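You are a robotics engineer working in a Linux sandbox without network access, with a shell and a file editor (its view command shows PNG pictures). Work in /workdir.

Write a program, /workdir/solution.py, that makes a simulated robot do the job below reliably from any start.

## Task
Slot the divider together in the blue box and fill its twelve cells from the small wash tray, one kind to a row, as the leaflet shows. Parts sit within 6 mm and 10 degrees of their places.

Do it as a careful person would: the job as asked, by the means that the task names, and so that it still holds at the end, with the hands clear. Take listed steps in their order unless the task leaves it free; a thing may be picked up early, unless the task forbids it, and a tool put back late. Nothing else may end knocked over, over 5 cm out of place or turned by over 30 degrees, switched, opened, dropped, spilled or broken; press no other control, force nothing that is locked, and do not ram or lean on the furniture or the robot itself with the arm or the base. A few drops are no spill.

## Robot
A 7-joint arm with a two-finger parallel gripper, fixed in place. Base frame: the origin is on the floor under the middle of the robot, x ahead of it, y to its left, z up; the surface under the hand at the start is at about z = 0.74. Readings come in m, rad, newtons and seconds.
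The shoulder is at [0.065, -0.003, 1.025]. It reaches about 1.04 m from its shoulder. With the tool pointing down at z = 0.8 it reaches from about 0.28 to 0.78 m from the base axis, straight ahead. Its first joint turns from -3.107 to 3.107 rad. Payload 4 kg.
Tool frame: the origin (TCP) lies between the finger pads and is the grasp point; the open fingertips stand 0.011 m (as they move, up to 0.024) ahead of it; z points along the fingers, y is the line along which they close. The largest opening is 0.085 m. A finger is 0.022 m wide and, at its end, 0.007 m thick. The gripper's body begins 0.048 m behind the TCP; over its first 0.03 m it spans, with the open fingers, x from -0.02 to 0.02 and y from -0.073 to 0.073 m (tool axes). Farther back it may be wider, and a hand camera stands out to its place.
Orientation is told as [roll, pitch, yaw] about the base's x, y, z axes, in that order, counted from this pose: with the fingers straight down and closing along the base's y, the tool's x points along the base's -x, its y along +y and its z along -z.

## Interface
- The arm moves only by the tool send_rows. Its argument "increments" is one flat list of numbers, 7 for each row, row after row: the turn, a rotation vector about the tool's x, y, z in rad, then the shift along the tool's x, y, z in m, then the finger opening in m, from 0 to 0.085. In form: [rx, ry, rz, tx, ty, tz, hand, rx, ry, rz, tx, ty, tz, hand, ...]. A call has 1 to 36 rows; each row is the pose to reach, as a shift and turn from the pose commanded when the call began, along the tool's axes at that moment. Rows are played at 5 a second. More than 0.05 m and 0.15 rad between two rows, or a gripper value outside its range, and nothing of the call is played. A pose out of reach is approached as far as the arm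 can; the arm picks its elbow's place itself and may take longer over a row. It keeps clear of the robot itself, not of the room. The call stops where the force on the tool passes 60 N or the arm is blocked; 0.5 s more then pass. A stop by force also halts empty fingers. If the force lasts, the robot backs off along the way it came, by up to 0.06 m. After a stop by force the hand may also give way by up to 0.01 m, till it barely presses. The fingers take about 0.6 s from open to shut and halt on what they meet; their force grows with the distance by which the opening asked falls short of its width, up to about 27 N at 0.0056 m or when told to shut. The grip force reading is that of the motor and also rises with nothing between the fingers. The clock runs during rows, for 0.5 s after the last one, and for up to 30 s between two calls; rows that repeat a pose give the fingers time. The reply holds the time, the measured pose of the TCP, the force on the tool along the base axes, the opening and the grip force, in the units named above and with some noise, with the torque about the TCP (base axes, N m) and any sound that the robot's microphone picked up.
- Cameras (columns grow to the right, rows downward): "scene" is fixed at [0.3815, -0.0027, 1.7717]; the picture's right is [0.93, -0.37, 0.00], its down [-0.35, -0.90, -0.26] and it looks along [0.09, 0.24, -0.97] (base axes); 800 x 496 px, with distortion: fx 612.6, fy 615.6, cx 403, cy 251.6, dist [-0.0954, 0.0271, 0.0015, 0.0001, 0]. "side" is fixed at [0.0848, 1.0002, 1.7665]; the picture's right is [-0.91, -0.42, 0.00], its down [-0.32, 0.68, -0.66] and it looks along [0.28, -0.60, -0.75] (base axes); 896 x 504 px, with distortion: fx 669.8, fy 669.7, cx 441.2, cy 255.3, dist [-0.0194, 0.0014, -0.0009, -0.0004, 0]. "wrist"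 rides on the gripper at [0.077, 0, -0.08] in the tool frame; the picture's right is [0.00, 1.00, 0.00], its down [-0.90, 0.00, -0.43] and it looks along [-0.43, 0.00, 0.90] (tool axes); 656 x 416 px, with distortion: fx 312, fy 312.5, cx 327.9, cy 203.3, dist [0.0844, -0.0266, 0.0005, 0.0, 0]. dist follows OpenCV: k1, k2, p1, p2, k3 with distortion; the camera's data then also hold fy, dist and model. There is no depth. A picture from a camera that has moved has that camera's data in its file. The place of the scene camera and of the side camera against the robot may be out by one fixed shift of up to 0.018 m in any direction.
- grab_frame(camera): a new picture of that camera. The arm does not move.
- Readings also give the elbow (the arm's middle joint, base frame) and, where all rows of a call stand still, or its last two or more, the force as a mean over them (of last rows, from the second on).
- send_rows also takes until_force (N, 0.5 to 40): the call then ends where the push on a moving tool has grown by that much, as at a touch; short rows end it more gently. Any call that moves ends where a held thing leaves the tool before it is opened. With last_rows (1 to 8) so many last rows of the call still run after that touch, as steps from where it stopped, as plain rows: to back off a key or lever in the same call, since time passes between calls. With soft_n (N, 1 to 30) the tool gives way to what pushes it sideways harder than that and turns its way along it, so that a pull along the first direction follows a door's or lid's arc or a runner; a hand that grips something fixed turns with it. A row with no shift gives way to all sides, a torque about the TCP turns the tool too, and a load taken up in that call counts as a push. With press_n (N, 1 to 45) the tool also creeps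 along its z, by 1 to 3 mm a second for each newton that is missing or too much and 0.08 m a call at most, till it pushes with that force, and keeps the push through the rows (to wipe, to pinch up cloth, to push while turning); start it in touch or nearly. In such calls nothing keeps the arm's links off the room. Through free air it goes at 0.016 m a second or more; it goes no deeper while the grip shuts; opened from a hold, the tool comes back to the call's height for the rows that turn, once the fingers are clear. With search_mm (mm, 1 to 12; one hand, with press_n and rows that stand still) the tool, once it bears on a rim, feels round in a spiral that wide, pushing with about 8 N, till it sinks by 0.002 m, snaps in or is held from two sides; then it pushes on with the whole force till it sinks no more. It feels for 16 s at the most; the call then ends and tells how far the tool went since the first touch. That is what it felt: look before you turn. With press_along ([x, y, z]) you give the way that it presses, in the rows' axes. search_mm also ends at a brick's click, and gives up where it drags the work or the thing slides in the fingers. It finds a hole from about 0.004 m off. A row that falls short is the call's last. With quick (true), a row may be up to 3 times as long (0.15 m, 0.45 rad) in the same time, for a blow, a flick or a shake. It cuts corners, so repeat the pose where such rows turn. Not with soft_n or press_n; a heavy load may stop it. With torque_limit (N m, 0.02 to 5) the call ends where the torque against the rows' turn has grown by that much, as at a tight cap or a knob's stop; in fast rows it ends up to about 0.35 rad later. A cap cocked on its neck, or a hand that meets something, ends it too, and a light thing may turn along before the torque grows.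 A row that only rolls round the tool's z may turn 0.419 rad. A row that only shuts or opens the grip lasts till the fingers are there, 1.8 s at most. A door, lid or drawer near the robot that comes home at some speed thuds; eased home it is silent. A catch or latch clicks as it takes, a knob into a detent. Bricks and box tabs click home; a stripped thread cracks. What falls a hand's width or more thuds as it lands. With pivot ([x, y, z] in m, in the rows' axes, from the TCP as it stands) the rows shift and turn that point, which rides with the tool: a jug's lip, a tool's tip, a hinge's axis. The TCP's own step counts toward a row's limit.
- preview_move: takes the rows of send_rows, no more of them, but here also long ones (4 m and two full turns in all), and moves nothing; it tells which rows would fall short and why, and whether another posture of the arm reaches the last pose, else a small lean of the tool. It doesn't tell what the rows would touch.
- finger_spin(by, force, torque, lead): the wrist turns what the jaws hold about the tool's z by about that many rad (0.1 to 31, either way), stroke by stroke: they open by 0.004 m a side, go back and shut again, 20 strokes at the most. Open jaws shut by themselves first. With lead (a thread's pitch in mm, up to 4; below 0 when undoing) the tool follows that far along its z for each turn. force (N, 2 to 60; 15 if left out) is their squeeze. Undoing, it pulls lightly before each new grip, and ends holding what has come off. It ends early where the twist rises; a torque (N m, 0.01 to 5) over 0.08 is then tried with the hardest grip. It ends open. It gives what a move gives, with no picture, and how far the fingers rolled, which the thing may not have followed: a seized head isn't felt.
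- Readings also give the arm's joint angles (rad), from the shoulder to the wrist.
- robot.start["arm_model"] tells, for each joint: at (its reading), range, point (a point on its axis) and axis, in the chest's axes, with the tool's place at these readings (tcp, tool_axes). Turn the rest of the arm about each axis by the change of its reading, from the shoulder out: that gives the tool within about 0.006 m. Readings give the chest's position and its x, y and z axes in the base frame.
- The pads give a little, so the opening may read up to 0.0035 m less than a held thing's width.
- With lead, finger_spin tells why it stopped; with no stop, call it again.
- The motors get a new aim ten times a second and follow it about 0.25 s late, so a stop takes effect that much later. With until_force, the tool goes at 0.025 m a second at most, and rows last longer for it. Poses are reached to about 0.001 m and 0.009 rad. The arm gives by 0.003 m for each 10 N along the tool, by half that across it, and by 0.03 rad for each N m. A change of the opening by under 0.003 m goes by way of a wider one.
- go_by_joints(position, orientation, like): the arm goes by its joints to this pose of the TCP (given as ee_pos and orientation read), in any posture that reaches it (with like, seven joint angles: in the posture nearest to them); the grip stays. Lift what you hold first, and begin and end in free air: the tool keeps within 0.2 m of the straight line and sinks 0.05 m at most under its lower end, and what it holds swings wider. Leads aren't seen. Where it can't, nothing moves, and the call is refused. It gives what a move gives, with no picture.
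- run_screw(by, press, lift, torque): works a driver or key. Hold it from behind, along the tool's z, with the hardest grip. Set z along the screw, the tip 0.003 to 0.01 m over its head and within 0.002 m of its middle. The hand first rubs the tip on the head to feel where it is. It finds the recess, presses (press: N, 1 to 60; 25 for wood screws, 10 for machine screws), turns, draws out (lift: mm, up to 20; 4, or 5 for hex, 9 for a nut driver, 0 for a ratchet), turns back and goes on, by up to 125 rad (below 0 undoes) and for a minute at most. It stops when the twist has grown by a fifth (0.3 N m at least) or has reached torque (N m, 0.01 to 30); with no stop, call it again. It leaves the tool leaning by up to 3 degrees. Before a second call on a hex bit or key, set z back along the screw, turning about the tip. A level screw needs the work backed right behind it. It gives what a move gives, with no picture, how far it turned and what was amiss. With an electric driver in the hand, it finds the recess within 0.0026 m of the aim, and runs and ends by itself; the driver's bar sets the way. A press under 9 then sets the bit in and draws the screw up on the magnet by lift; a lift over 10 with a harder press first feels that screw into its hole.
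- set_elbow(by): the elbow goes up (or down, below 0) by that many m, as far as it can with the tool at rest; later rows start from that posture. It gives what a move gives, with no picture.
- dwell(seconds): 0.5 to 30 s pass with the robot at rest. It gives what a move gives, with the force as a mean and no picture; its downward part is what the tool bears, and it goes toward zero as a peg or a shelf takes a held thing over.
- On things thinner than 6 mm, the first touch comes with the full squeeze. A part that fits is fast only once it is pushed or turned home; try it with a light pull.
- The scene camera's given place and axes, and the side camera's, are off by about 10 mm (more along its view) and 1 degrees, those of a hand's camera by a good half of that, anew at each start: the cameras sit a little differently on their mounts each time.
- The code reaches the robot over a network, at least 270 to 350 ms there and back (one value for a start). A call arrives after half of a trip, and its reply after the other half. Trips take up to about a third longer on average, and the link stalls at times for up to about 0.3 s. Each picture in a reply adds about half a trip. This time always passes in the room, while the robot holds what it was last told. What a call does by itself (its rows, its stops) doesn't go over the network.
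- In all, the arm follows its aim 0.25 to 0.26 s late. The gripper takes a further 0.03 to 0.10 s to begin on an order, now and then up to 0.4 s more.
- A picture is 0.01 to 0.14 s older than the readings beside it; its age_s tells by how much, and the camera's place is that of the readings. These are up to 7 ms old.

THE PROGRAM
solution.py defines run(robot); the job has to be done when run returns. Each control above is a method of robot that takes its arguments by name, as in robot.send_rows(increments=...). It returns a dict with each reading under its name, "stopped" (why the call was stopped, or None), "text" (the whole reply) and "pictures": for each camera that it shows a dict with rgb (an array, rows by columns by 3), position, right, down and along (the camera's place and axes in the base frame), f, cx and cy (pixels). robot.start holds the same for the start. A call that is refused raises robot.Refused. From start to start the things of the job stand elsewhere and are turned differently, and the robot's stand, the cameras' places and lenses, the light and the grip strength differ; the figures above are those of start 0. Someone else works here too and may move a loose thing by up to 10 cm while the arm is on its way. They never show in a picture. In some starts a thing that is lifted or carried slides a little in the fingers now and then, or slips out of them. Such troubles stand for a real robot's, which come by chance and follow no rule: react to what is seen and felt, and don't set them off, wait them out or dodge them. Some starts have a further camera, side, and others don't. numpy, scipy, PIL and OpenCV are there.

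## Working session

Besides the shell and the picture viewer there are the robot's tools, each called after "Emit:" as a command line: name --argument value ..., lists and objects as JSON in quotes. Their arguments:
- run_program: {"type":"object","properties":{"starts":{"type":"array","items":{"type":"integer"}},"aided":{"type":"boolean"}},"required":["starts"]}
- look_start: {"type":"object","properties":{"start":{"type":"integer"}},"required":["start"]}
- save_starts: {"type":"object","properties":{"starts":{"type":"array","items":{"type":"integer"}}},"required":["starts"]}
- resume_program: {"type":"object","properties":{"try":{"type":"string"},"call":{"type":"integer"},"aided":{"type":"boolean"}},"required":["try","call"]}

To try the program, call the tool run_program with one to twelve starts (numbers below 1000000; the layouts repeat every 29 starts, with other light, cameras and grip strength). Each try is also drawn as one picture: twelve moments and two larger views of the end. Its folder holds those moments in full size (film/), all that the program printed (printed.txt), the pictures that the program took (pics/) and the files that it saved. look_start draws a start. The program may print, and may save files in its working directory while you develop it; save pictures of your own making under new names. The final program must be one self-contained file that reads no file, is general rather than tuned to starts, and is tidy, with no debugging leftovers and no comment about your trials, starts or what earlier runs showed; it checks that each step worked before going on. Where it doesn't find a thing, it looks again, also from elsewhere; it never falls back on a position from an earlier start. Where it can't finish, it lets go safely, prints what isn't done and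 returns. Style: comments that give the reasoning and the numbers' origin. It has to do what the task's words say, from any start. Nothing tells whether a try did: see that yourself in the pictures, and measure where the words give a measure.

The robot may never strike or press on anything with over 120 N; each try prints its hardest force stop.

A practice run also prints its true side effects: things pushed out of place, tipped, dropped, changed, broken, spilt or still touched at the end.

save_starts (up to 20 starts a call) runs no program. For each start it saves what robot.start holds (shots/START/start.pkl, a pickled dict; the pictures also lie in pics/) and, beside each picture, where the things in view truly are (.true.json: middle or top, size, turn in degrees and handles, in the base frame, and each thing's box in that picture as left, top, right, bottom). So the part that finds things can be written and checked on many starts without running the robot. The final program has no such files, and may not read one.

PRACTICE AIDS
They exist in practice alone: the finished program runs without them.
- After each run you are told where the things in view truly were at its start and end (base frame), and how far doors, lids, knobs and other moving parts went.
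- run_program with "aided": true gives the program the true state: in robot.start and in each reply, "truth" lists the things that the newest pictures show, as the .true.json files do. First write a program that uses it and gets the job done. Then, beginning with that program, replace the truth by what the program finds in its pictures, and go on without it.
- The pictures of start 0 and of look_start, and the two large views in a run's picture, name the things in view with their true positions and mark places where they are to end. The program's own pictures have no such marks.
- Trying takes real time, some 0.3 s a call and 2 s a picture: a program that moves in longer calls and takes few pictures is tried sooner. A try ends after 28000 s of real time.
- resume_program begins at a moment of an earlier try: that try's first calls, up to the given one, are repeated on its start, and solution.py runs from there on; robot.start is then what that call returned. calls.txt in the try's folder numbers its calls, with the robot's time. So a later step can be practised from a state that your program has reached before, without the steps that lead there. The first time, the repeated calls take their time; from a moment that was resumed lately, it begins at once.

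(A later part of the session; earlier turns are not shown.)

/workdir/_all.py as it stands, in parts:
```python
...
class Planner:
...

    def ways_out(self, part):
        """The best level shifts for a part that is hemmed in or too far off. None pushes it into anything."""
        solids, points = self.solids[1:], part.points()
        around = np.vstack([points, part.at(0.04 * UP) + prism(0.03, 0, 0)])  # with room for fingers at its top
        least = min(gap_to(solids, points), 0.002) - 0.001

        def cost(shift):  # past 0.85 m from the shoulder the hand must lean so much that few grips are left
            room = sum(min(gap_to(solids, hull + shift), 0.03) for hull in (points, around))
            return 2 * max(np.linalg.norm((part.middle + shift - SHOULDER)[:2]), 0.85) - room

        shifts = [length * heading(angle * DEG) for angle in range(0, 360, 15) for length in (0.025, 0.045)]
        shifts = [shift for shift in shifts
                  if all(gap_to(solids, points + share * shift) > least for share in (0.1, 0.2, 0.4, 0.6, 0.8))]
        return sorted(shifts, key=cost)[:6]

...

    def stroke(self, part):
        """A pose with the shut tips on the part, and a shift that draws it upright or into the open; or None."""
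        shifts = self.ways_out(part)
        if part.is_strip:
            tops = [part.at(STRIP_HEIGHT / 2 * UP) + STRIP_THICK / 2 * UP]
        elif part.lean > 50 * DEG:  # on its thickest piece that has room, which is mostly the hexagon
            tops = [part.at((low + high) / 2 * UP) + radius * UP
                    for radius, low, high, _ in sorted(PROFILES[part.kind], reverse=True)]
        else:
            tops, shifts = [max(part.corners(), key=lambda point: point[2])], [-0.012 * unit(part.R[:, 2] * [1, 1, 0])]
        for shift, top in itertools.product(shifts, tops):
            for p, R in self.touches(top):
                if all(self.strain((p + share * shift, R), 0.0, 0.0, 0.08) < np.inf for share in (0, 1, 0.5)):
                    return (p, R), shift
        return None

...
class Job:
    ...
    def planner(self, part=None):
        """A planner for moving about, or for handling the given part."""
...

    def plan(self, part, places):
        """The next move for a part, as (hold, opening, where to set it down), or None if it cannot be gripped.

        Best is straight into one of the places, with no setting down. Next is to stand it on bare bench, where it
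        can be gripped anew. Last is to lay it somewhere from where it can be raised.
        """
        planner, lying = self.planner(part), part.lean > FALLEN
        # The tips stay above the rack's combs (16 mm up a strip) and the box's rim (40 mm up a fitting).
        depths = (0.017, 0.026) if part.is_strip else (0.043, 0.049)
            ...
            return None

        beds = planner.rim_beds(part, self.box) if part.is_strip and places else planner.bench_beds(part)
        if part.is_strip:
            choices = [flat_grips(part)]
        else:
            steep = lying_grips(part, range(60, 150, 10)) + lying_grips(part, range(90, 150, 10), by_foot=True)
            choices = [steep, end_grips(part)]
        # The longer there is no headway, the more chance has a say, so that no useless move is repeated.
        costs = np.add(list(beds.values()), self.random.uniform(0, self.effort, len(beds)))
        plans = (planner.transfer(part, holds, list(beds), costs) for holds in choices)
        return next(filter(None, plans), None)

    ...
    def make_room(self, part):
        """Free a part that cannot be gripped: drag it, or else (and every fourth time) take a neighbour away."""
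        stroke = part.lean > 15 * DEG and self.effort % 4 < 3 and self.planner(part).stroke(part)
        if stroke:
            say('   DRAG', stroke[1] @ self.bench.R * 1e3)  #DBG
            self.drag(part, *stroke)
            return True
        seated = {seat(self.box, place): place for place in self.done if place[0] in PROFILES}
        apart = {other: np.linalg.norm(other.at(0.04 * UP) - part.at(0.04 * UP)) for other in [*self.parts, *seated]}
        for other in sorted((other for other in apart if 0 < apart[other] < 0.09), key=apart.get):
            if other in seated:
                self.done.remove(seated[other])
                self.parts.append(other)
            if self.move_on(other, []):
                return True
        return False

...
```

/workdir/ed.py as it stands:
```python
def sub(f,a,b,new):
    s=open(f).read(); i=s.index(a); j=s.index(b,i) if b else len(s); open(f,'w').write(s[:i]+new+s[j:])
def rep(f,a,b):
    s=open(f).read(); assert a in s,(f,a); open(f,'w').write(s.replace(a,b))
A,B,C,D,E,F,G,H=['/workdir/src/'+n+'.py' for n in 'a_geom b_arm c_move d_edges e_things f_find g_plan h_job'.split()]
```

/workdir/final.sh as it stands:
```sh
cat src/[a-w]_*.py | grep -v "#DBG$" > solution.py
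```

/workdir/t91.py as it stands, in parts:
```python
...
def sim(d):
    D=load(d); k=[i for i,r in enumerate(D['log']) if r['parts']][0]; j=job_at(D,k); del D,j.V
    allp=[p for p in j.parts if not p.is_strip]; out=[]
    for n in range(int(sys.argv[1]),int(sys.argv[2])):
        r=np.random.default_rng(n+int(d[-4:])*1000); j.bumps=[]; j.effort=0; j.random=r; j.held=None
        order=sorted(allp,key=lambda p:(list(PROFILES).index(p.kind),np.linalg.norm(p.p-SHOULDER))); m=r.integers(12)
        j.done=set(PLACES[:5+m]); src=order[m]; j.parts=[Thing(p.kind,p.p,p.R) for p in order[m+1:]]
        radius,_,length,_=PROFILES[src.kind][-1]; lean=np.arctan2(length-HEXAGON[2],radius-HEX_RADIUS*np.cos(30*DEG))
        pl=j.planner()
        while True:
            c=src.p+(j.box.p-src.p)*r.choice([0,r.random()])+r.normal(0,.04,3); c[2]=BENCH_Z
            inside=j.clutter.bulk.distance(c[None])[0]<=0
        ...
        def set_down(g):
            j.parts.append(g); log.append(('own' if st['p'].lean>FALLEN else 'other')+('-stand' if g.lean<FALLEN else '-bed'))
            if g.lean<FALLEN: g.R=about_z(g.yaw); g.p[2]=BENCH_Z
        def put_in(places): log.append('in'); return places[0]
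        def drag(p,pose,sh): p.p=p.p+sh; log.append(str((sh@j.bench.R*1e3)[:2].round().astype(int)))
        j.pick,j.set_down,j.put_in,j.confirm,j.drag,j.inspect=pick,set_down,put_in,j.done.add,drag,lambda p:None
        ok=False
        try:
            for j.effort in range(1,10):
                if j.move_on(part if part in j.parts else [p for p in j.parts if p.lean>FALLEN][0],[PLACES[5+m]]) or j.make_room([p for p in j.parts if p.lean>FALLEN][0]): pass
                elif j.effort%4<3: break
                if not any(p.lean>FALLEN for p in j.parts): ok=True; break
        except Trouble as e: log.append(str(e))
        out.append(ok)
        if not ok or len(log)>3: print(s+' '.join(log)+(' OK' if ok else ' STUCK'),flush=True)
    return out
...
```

```bash
cd /workdir && cat > /tmp/e.py <<'E'
from ed import *
rep(G,"def ways_out(self, part):","def ways_out(self, part, chance):")
rep(G,"0.85) - room\n","0.85) - room + 0.006 * chance()\n")
rep(G,"def stroke(self, part):","def stroke(self, part, chance):")
rep(G,"shifts = self.ways_out(part)","shifts = self.ways_out(part, chance)")
rep(H,"self.planner(part).stroke(part)","self.planner(part).stroke(part, self.chance)")
rep(H,'''        # The longer there is no headway, the more chance has a say, so that no useless move is repeated.
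        costs = np.add(list(beds.values()), self.random.uniform(0, self.effort, len(beds)))
''','''        costs = [cost + self.chance() for cost in beds.values()]
''')
rep(H,'''    def plan(self, part, places):''','''    def chance(self):
        """A random cost. It grows while there is no headway, so that useless moves are not repeated for ever."""
        return self.random.uniform(0, self.effort)

    def plan(self, part, places):''')
E
./py /tmp/e.py; sed -e 's/for n in range(int(sys.argv\[1\]),int(sys.argv\[2\])):/for n in {"7002":[27],"7003":[27],"7007":[18],"7008":[11]}.get(d[-4:],[]):/; s/range(1,10)/range(1,20)/; s/elif j.effort%4<3: break/else: log.append("none")/' t91.py > t92.py; time ./py t92.py
```

```text
050_start7003 27 hose tail [-0.32  0.25]  r 0.65 dir 156: other-stand none none none none none none none none none none none none none none none none none none STUCK
050_start7002 27 red nipple [-0.18  0.41]  r 0.92 dir 153: [ 12 -43] [  0 -25] none [-22 -12] [22 12] [-22 -12] none [25  0] [-25   0] [22 12] none [-22 -12] [32 32] [-18 -18] none [24  6] [-24   6] [-13 -22] none STUCK
050_start7007 18 green coupling [-0.18  0.42]  r 0.81 dir 22: [13 22] [  0 -45] own-bed own-stand OK
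050_start7008 11 red nipple [-0.33  0.25]  r 0.68 dir 59: [ 0 45] [  0 -25] other-stand [-6 24] [22 12] [-22 -12] other-stand [  0 -45] [12 43] [ 0 25] none [  6 -24] own-bed own-stand OK
2 4
real	3m46.916s
user	6m27.022s
sys	0m0.499s
```

```bash
cd /workdir && sh final.sh && ./py lint.py | grep -v " top$"; wc solution.py; ls old | tail -5; ls runs | tail -5
```

```text
unused ['_', 'run']
self attrs undefined {'mean'}
long [] words []
  2121  13961 108486 solution.py
solution_039.py
solution_043.py
solution_050.py
src_026
src_037
050_start7002
050_start7003
050_start7007
050_start7008
050_start7013
```

```bash
cd /workdir && cp solution.py old/solution_051.py && md5sum solution.py && sed -n 1,420p solution.py
```

```text
c2d58b34687953854ddd0f769b24dcda  solution.py
"""Slot the divider together in the blue box and fill its twelve cells.

The leaflet's order is kept: two long strips, three short strips, a row of hose tails at the
back, a row of red nipples in the middle and a row of green couplings in front.

* The fixed camera may be out by 2 cm, so it only serves to find the bench. All else is measured
  with the wrist camera, by fitting the known shapes of the things to edges in its pictures.
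* Grips and paths are checked against a model of what was seen: walls, leaflet, box and parts.
* Every part is looked at again just before it is taken, and the box just before it is entered.
  Near things the hand moves under a force guard. A part counts as done once the box's floor
  was felt under it and it was seen in its place.
* Any surprise raises Trouble. The hand then puts back what it holds and surveys the bench anew.

Units are m, rad and N. A pose is a pair (p, R): a place, and a matrix whose columns are the axes.
"""
import collections
import contextlib
import copy
import functools
import itertools

import cv2
import numpy as np
from scipy import ndimage
from scipy.optimize import least_squares
from scipy.spatial.transform import Rotation


class Trouble(Exception):
    """What was seen or felt is not what the plan expected."""


# ======================================================================================================================
# Geometry
# ======================================================================================================================

DEG = np.pi / 180
UP = np.array([0.0, 0.0, 1.0])
FINGERS_DOWN = np.diag([-1.0, 1.0, -1.0])  # the tool's axes at orientation [0, 0, 0]
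BENCH_Z = 0.74  # the height of the work surface, as given with the robot


def turn(vector):
    return Rotation.from_rotvec(vector).as_matrix()


def turn_vector(matrix):
    return Rotation.from_matrix(matrix).as_rotvec()


def about_z(angle):
    c, s = np.cos(angle), np.sin(angle)
    return np.array([[c, -s, 0.0], [s, c, 0.0], [0.0, 0.0, 1.0]])


def heading(angle):
    return np.array([np.cos(angle), np.sin(angle), 0.0])


def bearing(vector):
    return np.arctan2(vector[1], vector[0])


def unit(vectors):
    return vectors / np.linalg.norm(vectors, axis=-1, keepdims=True)


def wrap(angle, period=2 * np.pi):
    return (angle + period / 2) % period - period / 2


def ramp(values, low, high):
    """A soft threshold: 0 at low, 1 at high."""
    return np.clip((values - low) / (high - low), 0, 1)


class Solid:
    """An obstacle: a block, or a cylinder about its z, given by its middle, axes and half sizes."""

    def __init__(self, p, R, half, is_round=False):
        self.p, self.R, self.half, self.is_round = np.asarray(p, float), R, np.asarray(half, float), is_round
        self.size = np.linalg.norm(half)

    def distance(self, points):
        """How far the points are from the surface; below zero inside."""
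        q = abs((points - self.p) @ self.R)
        if self.is_round:
            q = np.stack([np.hypot(q[..., 0], q[..., 1]), q[..., 2]], -1) - self.half[1:]
        else:
            q = q - self.half
        return np.linalg.norm(np.maximum(q, 0), axis=-1) + np.minimum(q.max(-1), 0)


def near_to(solids, points, distance):
    """The solids that can be within this distance of any of the points."""
    middle = points.mean(0)
    spread = np.linalg.norm(points - middle, axis=1).max()
    return [s for s in solids if np.linalg.norm(s.p - middle) < s.size + spread + distance
            and s.distance(middle) < spread + distance]


def gap_to(solids, points, radius=0.0):
    """The least gap between the solids and balls about the points; 4 cm stands for plenty."""
    far = radius + 0.04
    return min([s.distance(points).min() for s in near_to(solids, points, far)] + [far]) - radius


# ======================================================================================================================
# A model of the arm and the hand
# ======================================================================================================================

# Where the first two joint axes meet, and the lengths on to elbow, wrist and TCP, as in the robot's arm_model.
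SHOULDER = np.array([0.06, 0.0, 1.025])
UPPER_ARM, FOREARM, HAND_LENGTH = 0.4208, 0.3143, 0.3095
# The wrist camera's place and its right, down and along (columns) in the tool frame, from the robot's data.
CAMERA_AT = np.array([0.077, 0.0, -0.08])
CAMERA_AXES = np.array([[0.0, -0.9028, -0.4301], [1.0, 0.0, 0.0], [0.0, -0.4301, 0.9028]])
FINGER_HALF, FINGER_THICK = 0.011, 0.007  # a fingertip is 22 mm wide and 7 mm thick


def tool_axes(yaw, tilt=(0.0, 0.0, 0.0)):
    return about_z(yaw) @ turn(tilt) @ FINGERS_DOWN


def yaw_and_tilt(R):
    """The inverse of tool_axes."""
    axis = np.cross(-UP, R[:, 2])
    size = np.linalg.norm(axis)
    tilt = axis * np.arctan2(size, -R[2, 2]) / max(size, 1e-12)
    yaw = bearing((turn(-tilt) @ R @ FINGERS_DOWN)[:, 0])
    return yaw, about_z(-yaw) @ tilt


def posture(p, R):
    """The joint angles for a pose with the elbow up (third joint at 0), and the span from shoulder to wrist."""
    wrist = p - HAND_LENGTH * R[:, 2] - SHOULDER
    span = np.linalg.norm(wrist)
    d = np.clip(span, 0.12, UPPER_ARM + FOREARM - 1e-4)
    q1 = bearing(wrist)
    q4 = np.pi - np.arccos((UPPER_ARM**2 + FOREARM**2 - d * d) / (2 * UPPER_ARM * FOREARM))
    q2 = np.arccos(wrist[2] / span) - np.arccos((UPPER_ARM**2 + d * d - FOREARM**2) / (2 * UPPER_ARM * d))
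    c, s = np.cos(q2 + q4), np.sin(q2 + q4)
    hand = (about_z(q1) @ np.array([[c, 0, s], [0, 1, 0], [-s, 0, c]])).T @ R
    q5 = -bearing(hand[:, 2])
    q6 = np.arccos(np.clip(hand[2, 2], -1, 1))
    q7 = wrap(np.pi - np.arctan2(hand[2, 1], -hand[2, 0]))
    return np.array([q1, q2, 0.0, q4, q5, q6, q7]), span


def pose_of(q):
    """The inverse of posture."""
    upper, fore = (about_z(q[0]) @ turn([0, bend, 0]) for bend in (q[1], q[1] + q[3]))
    R = fore @ about_z(-q[4]) @ turn([0, q[5], 0]) @ about_z(np.pi - q[6])
    return SHOULDER + UPPER_ARM * upper[:, 2] + FOREARM * fore[:, 2] + HAND_LENGTH * R[:, 2], R


def elbow_place(p, R):
    q, _ = posture(p, R)
    return SHOULDER + UPPER_ARM * (np.sin(q[1]) * heading(q[0]) + np.cos(q[1]) * UP)


def reachable(p, R, slack=0.0):
    """Is the pose clear of a straight arm (span 0.735), a straight wrist and the ends of the joints' ranges?"""
    q, span = posture(p, R)
    return (span < 0.727 + 0.02 * slack and q[3] < 2.42 + 0.3 * slack and abs(q[4]) < 2.0 + slack
            and 0.3 - slack / 2 < q[5] < 1.9 + slack / 2 and abs(q[6]) < 2.4 + slack)


def within_reach(p, R):
    """At the very end of the reach, lean the tool outward by up to 3 degrees: that draws the wrist in."""
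    q, span = posture(p, R)
    lean = np.clip((span - 0.726) / HAND_LENGTH * 1.1, 0, 3 * DEG)
    return p, turn(lean * heading(q[0] - np.pi / 2)) @ R


def raised(pose, height):
    return within_reach(pose[0] + height * UP, pose[1])


def backed_off(pose, distance):
    """Go up as steeply as can be done in the plane of the pads, so that open fingers do not brush the part."""
    p, R = pose
    return within_reach(p + distance * unit(UP - R[2, 1] * R[:, 1]), R)


def eye_pose(target, distance, direction, yaw):
    """The pose in which the wrist camera looks at the target in this direction."""
    R = tool_axes(yaw)
    along = R @ CAMERA_AXES[:, 2]
    axis = np.cross(along, direction)
    size = np.linalg.norm(axis)
    R = turn(axis * np.arctan2(size, along @ direction) / max(size, 1e-9)) @ R
    return target - distance * direction - R @ CAMERA_AT, R


def between(start, end, step=0.04, swing=0.13):
    """Poses along a straight line, in steps under a row's limits of 0.05 m and 0.15 rad.

    The hand turns the way round that keeps the last joint in its range, which need not be the shorter way.
    """
    (p0, R0), (p1, R1) = start, end
    (yaw0, tilt0), (yaw1, tilt1) = yaw_and_tilt(R0), yaw_and_tilt(R1)
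    easy0, easy1 = (bearing(p - SHOULDER) - np.pi for p in (p0, p1))  # the yaws with the last joint at 0
    by = wrap(yaw1 - easy1) + easy1 - wrap(yaw0 - easy0) - easy0
    if abs(wrap(by)) < 0.05:
        by = wrap(by)
    n = int(max(np.linalg.norm(p1 - p0) / step, (abs(by) + np.linalg.norm(tilt1 - tilt0)) / swing)) + 1
    return [(p0 + (p1 - p0) * t, tool_axes(yaw0 + by * t, tilt0 + (tilt1 - tilt0) * t))
            for t in np.arange(1, n + 1) / n]


def swing_between(start, end):
    """Poses along an even change of all joints; each joint's lever to the TCP (m) sets the number of steps."""
    q0, q1 = posture(*start)[0], posture(*end)[0]
    n = int(abs(q1 - q0) @ [0.9, 0.9, 0, 0.6, 0.3, 0.3, 0.3] / 0.04) + 1
    return [pose_of(q) for q in np.linspace(q0, q1, n + 1)[1:-1]] + [end]


def tip_ahead(opening):
    """How far the tips stand ahead of the TCP: swinging on 57 mm links, 11 mm when open and 24 mm when shut."""
    return 0.024 - 0.94 * (0.057 - np.sqrt(0.057**2 - (opening / 2 - 0.005) ** 2))


@functools.lru_cache(None)
def finger_points(opening):
    """Points on both fingers in the tool frame. They thicken from the tips towards their links."""
    back = np.r_[0:0.04:0.005, 0.04:0.071:0.01]
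    thick = np.interp(back, [0, 0.02, 0.037, 0.05, 0.07], [FINGER_THICK, 0.009, 0.016, 0.03, 0.045])
    wide = np.where(back < 0.045, FINGER_HALF, 0.02)
    z = tip_ahead(opening) - back
    return np.vstack([np.c_[wide * x, side * np.minimum(opening / 2 + thick * y, 0.073), z]
                      for side in (-1, 1) for x in np.linspace(-1, 1, 6) for y in (0, 0.5, 1)])


def shell(low, high, step=0.012):
    """Points on the faces of a block."""
    axes = [np.linspace(a, b, int(np.ceil((b - a) / step)) + 1) for a, b in zip(low, high)]
    grid = np.array(list(itertools.product(*axes)))
    return grid[(np.isclose(grid, low) | np.isclose(grid, high)).any(1)]


# The hand behind the fingers, in the tool frame: from the robot's data, and farther back from its pictures.
HAND_BODY = np.vstack([
    shell([-0.02, -0.07, -0.10], [0.02, 0.07, -0.048]),  # palm and links
    shell([-0.04, -0.04, -0.15], [0.04, 0.04, -0.078], 0.02),  # housing
    shell([-0.07, -0.027, -0.128], [-0.04, 0.027, -0.075], 0.018),  # what stands out opposite the camera
    shell([0.058, -0.022, -0.12], [0.105, 0.022, -0.07], 0.016),  # camera
    shell([0.04, -0.047, -0.19], [0.092, 0.047, -0.138], 0.026)])  # what stands out above the camera


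def body_gap(solids, p, R):
    """The gap to the hand's body and to the arm, whose links are taken as tubes of 6 cm radius."""
    wrist, elbow = p - HAND_LENGTH * R[:, 2], elbow_place(p, R)
    links = np.linspace([p - 0.17 * R[:, 2], wrist, elbow], [wrist, elbow, SHOULDER], 7).reshape(-1, 3)
    return min(gap_to(solids, HAND_BODY @ R.T + p), gap_to(solids, links, 0.06))


def finger_gap(solids, p, R, opening):
    return gap_to(solids, finger_points(opening) @ R.T + p)


# ======================================================================================================================
# Moving the arm
# ======================================================================================================================

class Arm:
    """Moves the robot through poses in the base frame and keeps its newest readings.

    Rows count from the pose last commanded, so that pose is kept as `aim`, beside the measured one (p, R).
    """

    def __init__(self, robot):
        self.robot = robot
        self.note(robot.start)
        self.aim = (self.p, self.R)
        self.opening = float(np.clip(self.width, 0, 0.085))

    def note(self, reply):
        self.reply = reply
        self.p = np.array(reply["ee_pos"], float)
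        self.R = Rotation.from_euler("xyz", reply["orientation"]).as_matrix() @ FINGERS_DOWN
        self.width = reply["gripper_width"]
        self.joints = np.array(reply["joint angles"], float)

    def play(self, poses, opening=None, **options):
        """Send the poses as rows, 36 to a call. False if the arm was stopped or fell short."""
        openings = np.broadcast_to(self.opening if opening is None else opening, len(poses))
        self.opening = openings[-1]
        for first in range(0, len(poses), 36):
            chunk = poses[first:first + 36]
            p0, R0 = self.aim
            rows = [[*turn_vector(R0.T @ R), *((p - p0) @ R0), hand] for (p, R), hand in zip(chunk, openings[first:])]
            self.note(self.robot.send_rows(increments=np.ravel(rows).tolist(), **options))
            self.aim = chunk[-1]
            if self.reply["stopped"] or np.linalg.norm(self.p - self.aim[0]) > 0.008:
                self.aim = (self.p, self.R)
                return False
        return True

    def move(self, poses, opening=None):
        """Go through free air. The last pose is repeated, as the arm follows its aim 0.25 s late."""
        arrived = self.play(poses + poses[-1:], opening)
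        if not self.reply["stopped"] and 0.004 < np.linalg.norm(self.p - poses[-1][0]) < 0.02:
            self.aim = (self.p, self.aim[1])  # the arm's small errors have added up: make them good
            arrived = self.play(between(self.aim, poses[-1]))
        if not arrived:
            raise Trouble(self.reply["stopped"] or "the arm fell short of a pose")

    def way_up(self, height):
        return between(self.aim, raised(self.aim, height), 0.02)

    def rise(self, height):
        self.move(self.way_up(height))

    def creep(self, pose, force=4.0, step=0.005):
        """Go slowly and stop at a touch; 4 N is well above the sensor's noise. True if nothing was met."""
        return self.play(between(self.aim, pose, step), until_force=force)

    def settle(self, pose):
        """Creep to the pose, then make up for the millimetre or so by which the arm misses its aim."""
        if not self.creep(pose):
            return False
        for _ in range(2):
            if np.linalg.norm(self.p - pose[0]) > 0.0008:
                self.aim = (self.p, self.aim[1])
                self.creep(pose)
        return True

    def rest(self, opening=None, sink=0.0):
        """Stand still for four rows, which gives the fingers their 0.6 s. Returns the force and the moment."""
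        self.play([raised(self.aim, -sink)] * 4, opening)
        return np.array(self.reply.get("mean force", self.reply["ft_force"])), np.array(self.reply["moment"])

    def tidy_elbow(self):
        """The arm picks its elbow's place itself, while the plans count on an elbow that is up."""
        for _ in range(2):
            if np.linalg.norm(self.reply["elbow"] - elbow_place(self.p, self.R)) > 0.07:
                with contextlib.suppress(self.robot.Refused):
                    self.note(self.robot.set_elbow(by=0.15))

    def is_tangled(self):
        """Has the arm left the modelled postures, by a flipped wrist or an upper arm rolled past a quarter turn?"""
        return self.joints[5] < 0 or abs(self.joints[2]) > 1.6

    def by_joints(self, p, R):
        """Reach the pose in the modelled posture. False if the robot finds no way there."""
        angles = Rotation.from_matrix(R @ FINGERS_DOWN).as_euler("xyz")
        try:
            self.note(self.robot.go_by_joints(position=p.tolist(), orientation=angles.tolist(),
                                              like=posture(p, R)[0].tolist()))
        except self.robot.Refused:
            return False
        self.aim = (p, R)
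        return True


# ======================================================================================================================
# The things of the job
# ======================================================================================================================

def prism(radius, low, high, sides=24):
    angles = (np.arange(sides) + 0.5) * 2 * np.pi / sides
    return np.array([[radius * np.cos(a), radius * np.sin(a), z] for z in (low, high) for a in angles])


def block(half_x, half_y, low, high):
    return np.array(list(itertools.product((-half_x, half_x), (-half_y, half_y), (low, high))))


# Sizes as measured on the things. Each thing's origin is the middle of its foot, with z up and x along its length.
BOX_HALF, BOX_HEIGHT, BOX_FLOOR = np.array([0.0855, 0.0645]), 0.046, 0.006
STRIP_HALF = {"long strip": 0.0815, "short strip": 0.0605}
STRIP_HEIGHT, STRIP_THICK = 0.038, 0.003
RACK_FLOOR, TRAY_FLOOR = 0.012, 0.006  # how high over the bench the strips' rack and the wash tray hold a part
BOARD_HALF, BOARD_HEIGHT, BOARD_LEAN = 0.21, 0.297, 28 * DEG  # the leaflet is an A3 board that leans back
# A fitting is a stack of (radius, from, to, colour): a thread, a hexagon of 30 mm across flats, and its own top.
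HEX_RADIUS = 0.0173
THREAD, HEXAGON = (0.012, 0.001, 0.014, "brass"), (HEX_RADIUS, 0.014, 0.024, "brass")
PROFILES = {"hose tail": [THREAD, HEXAGON, (0.008, 0.024, 0.060, "brass")],
            "red nipple": [THREAD, HEXAGON, (0.0095, 0.024, 0.04, "brass"), (0.0115, 0.04, 0.058, "red")],
            "green coupling": [THREAD, HEXAGON, (0.0105, 0.024, 0.049, "brass"), (0.0107, 0.052, 0.055, "green")]}
GRIP_WIDTH = {"long strip": STRIP_THICK, "short strip": STRIP_THICK,
              "hose tail": 0.016, "red nipple": 0.023, "green coupling": 0.022}

# What the camera sees of each kind: convex pieces, as (corners, colour). A strip's corners are cut by 2 mm, and
# the box's rim is rounded, which puts its outline 1.2 mm under its top.
SHAPES = {kind: [(prism(r, low, high, 6 if r == HEX_RADIUS else 24), colour) for r, low, high, colour in profile]
          for kind, profile in PROFILES.items()}
SHAPES.update({kind: [(np.vstack([block(half, STRIP_THICK / 2, 0.002, STRIP_HEIGHT - 0.002),
                                  block(half - 0.002, STRIP_THICK / 2, 0, STRIP_HEIGHT)]), "card")]
               for kind, half in STRIP_HALF.items()})
SHAPES["box"] = [(block(*BOX_HALF, 0.002, BOX_HEIGHT - 0.0012), "blue")]
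BORES = {"hose tail": [(prism(0.005, 0.0599, 0.06), "dark")]}  # from above, the bore is its clearest mark
# Flat things are known by a run of edges: the bench by its right and front edge, the leaflet by its sides and foot.
BORDERS = {"bench": ([(0, 0.5, 0), (0, 0, 0), (-1.2, 0, 0)], "green"),
           "board": ([(BOARD_HALF, 0, 0.2), (BOARD_HALF, 0, 0), (-BOARD_HALF, 0, 0), (-BOARD_HALF, 0, 0.2)], "white")}

# The leaflet's steps as (kind, x, y, turn in degrees) in the box, whose cells have a pitch of 42 mm. Its view from
# above shows every hexagon with two flats towards the box's ends.
PLACES = ([("long strip", 0, y, 0) for y in (0.021, -0.021)]
          + [("short strip", x, 0, 90) for x in (0, -0.042, 0.042)]
          + [(kind, x, y, 0) for kind, y in zip(PROFILES, (0.042, 0, -0.042)) for x in (-0.063, -0.021, 0.021, 0.063)])
MIDDLE = 0.022  # about the height of the centre of mass of any part


class Thing:
    """A thing of a known kind at a pose."""

    def __init__(self, kind, p, R):
        self.kind, self.p, self.R = kind, np.array(p, float), R

    @property
    def is_strip(self):
        return self.kind in STRIP_HALF

    @property
    def middle(self):
        return self.at(MIDDLE * UP)

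    @property
```

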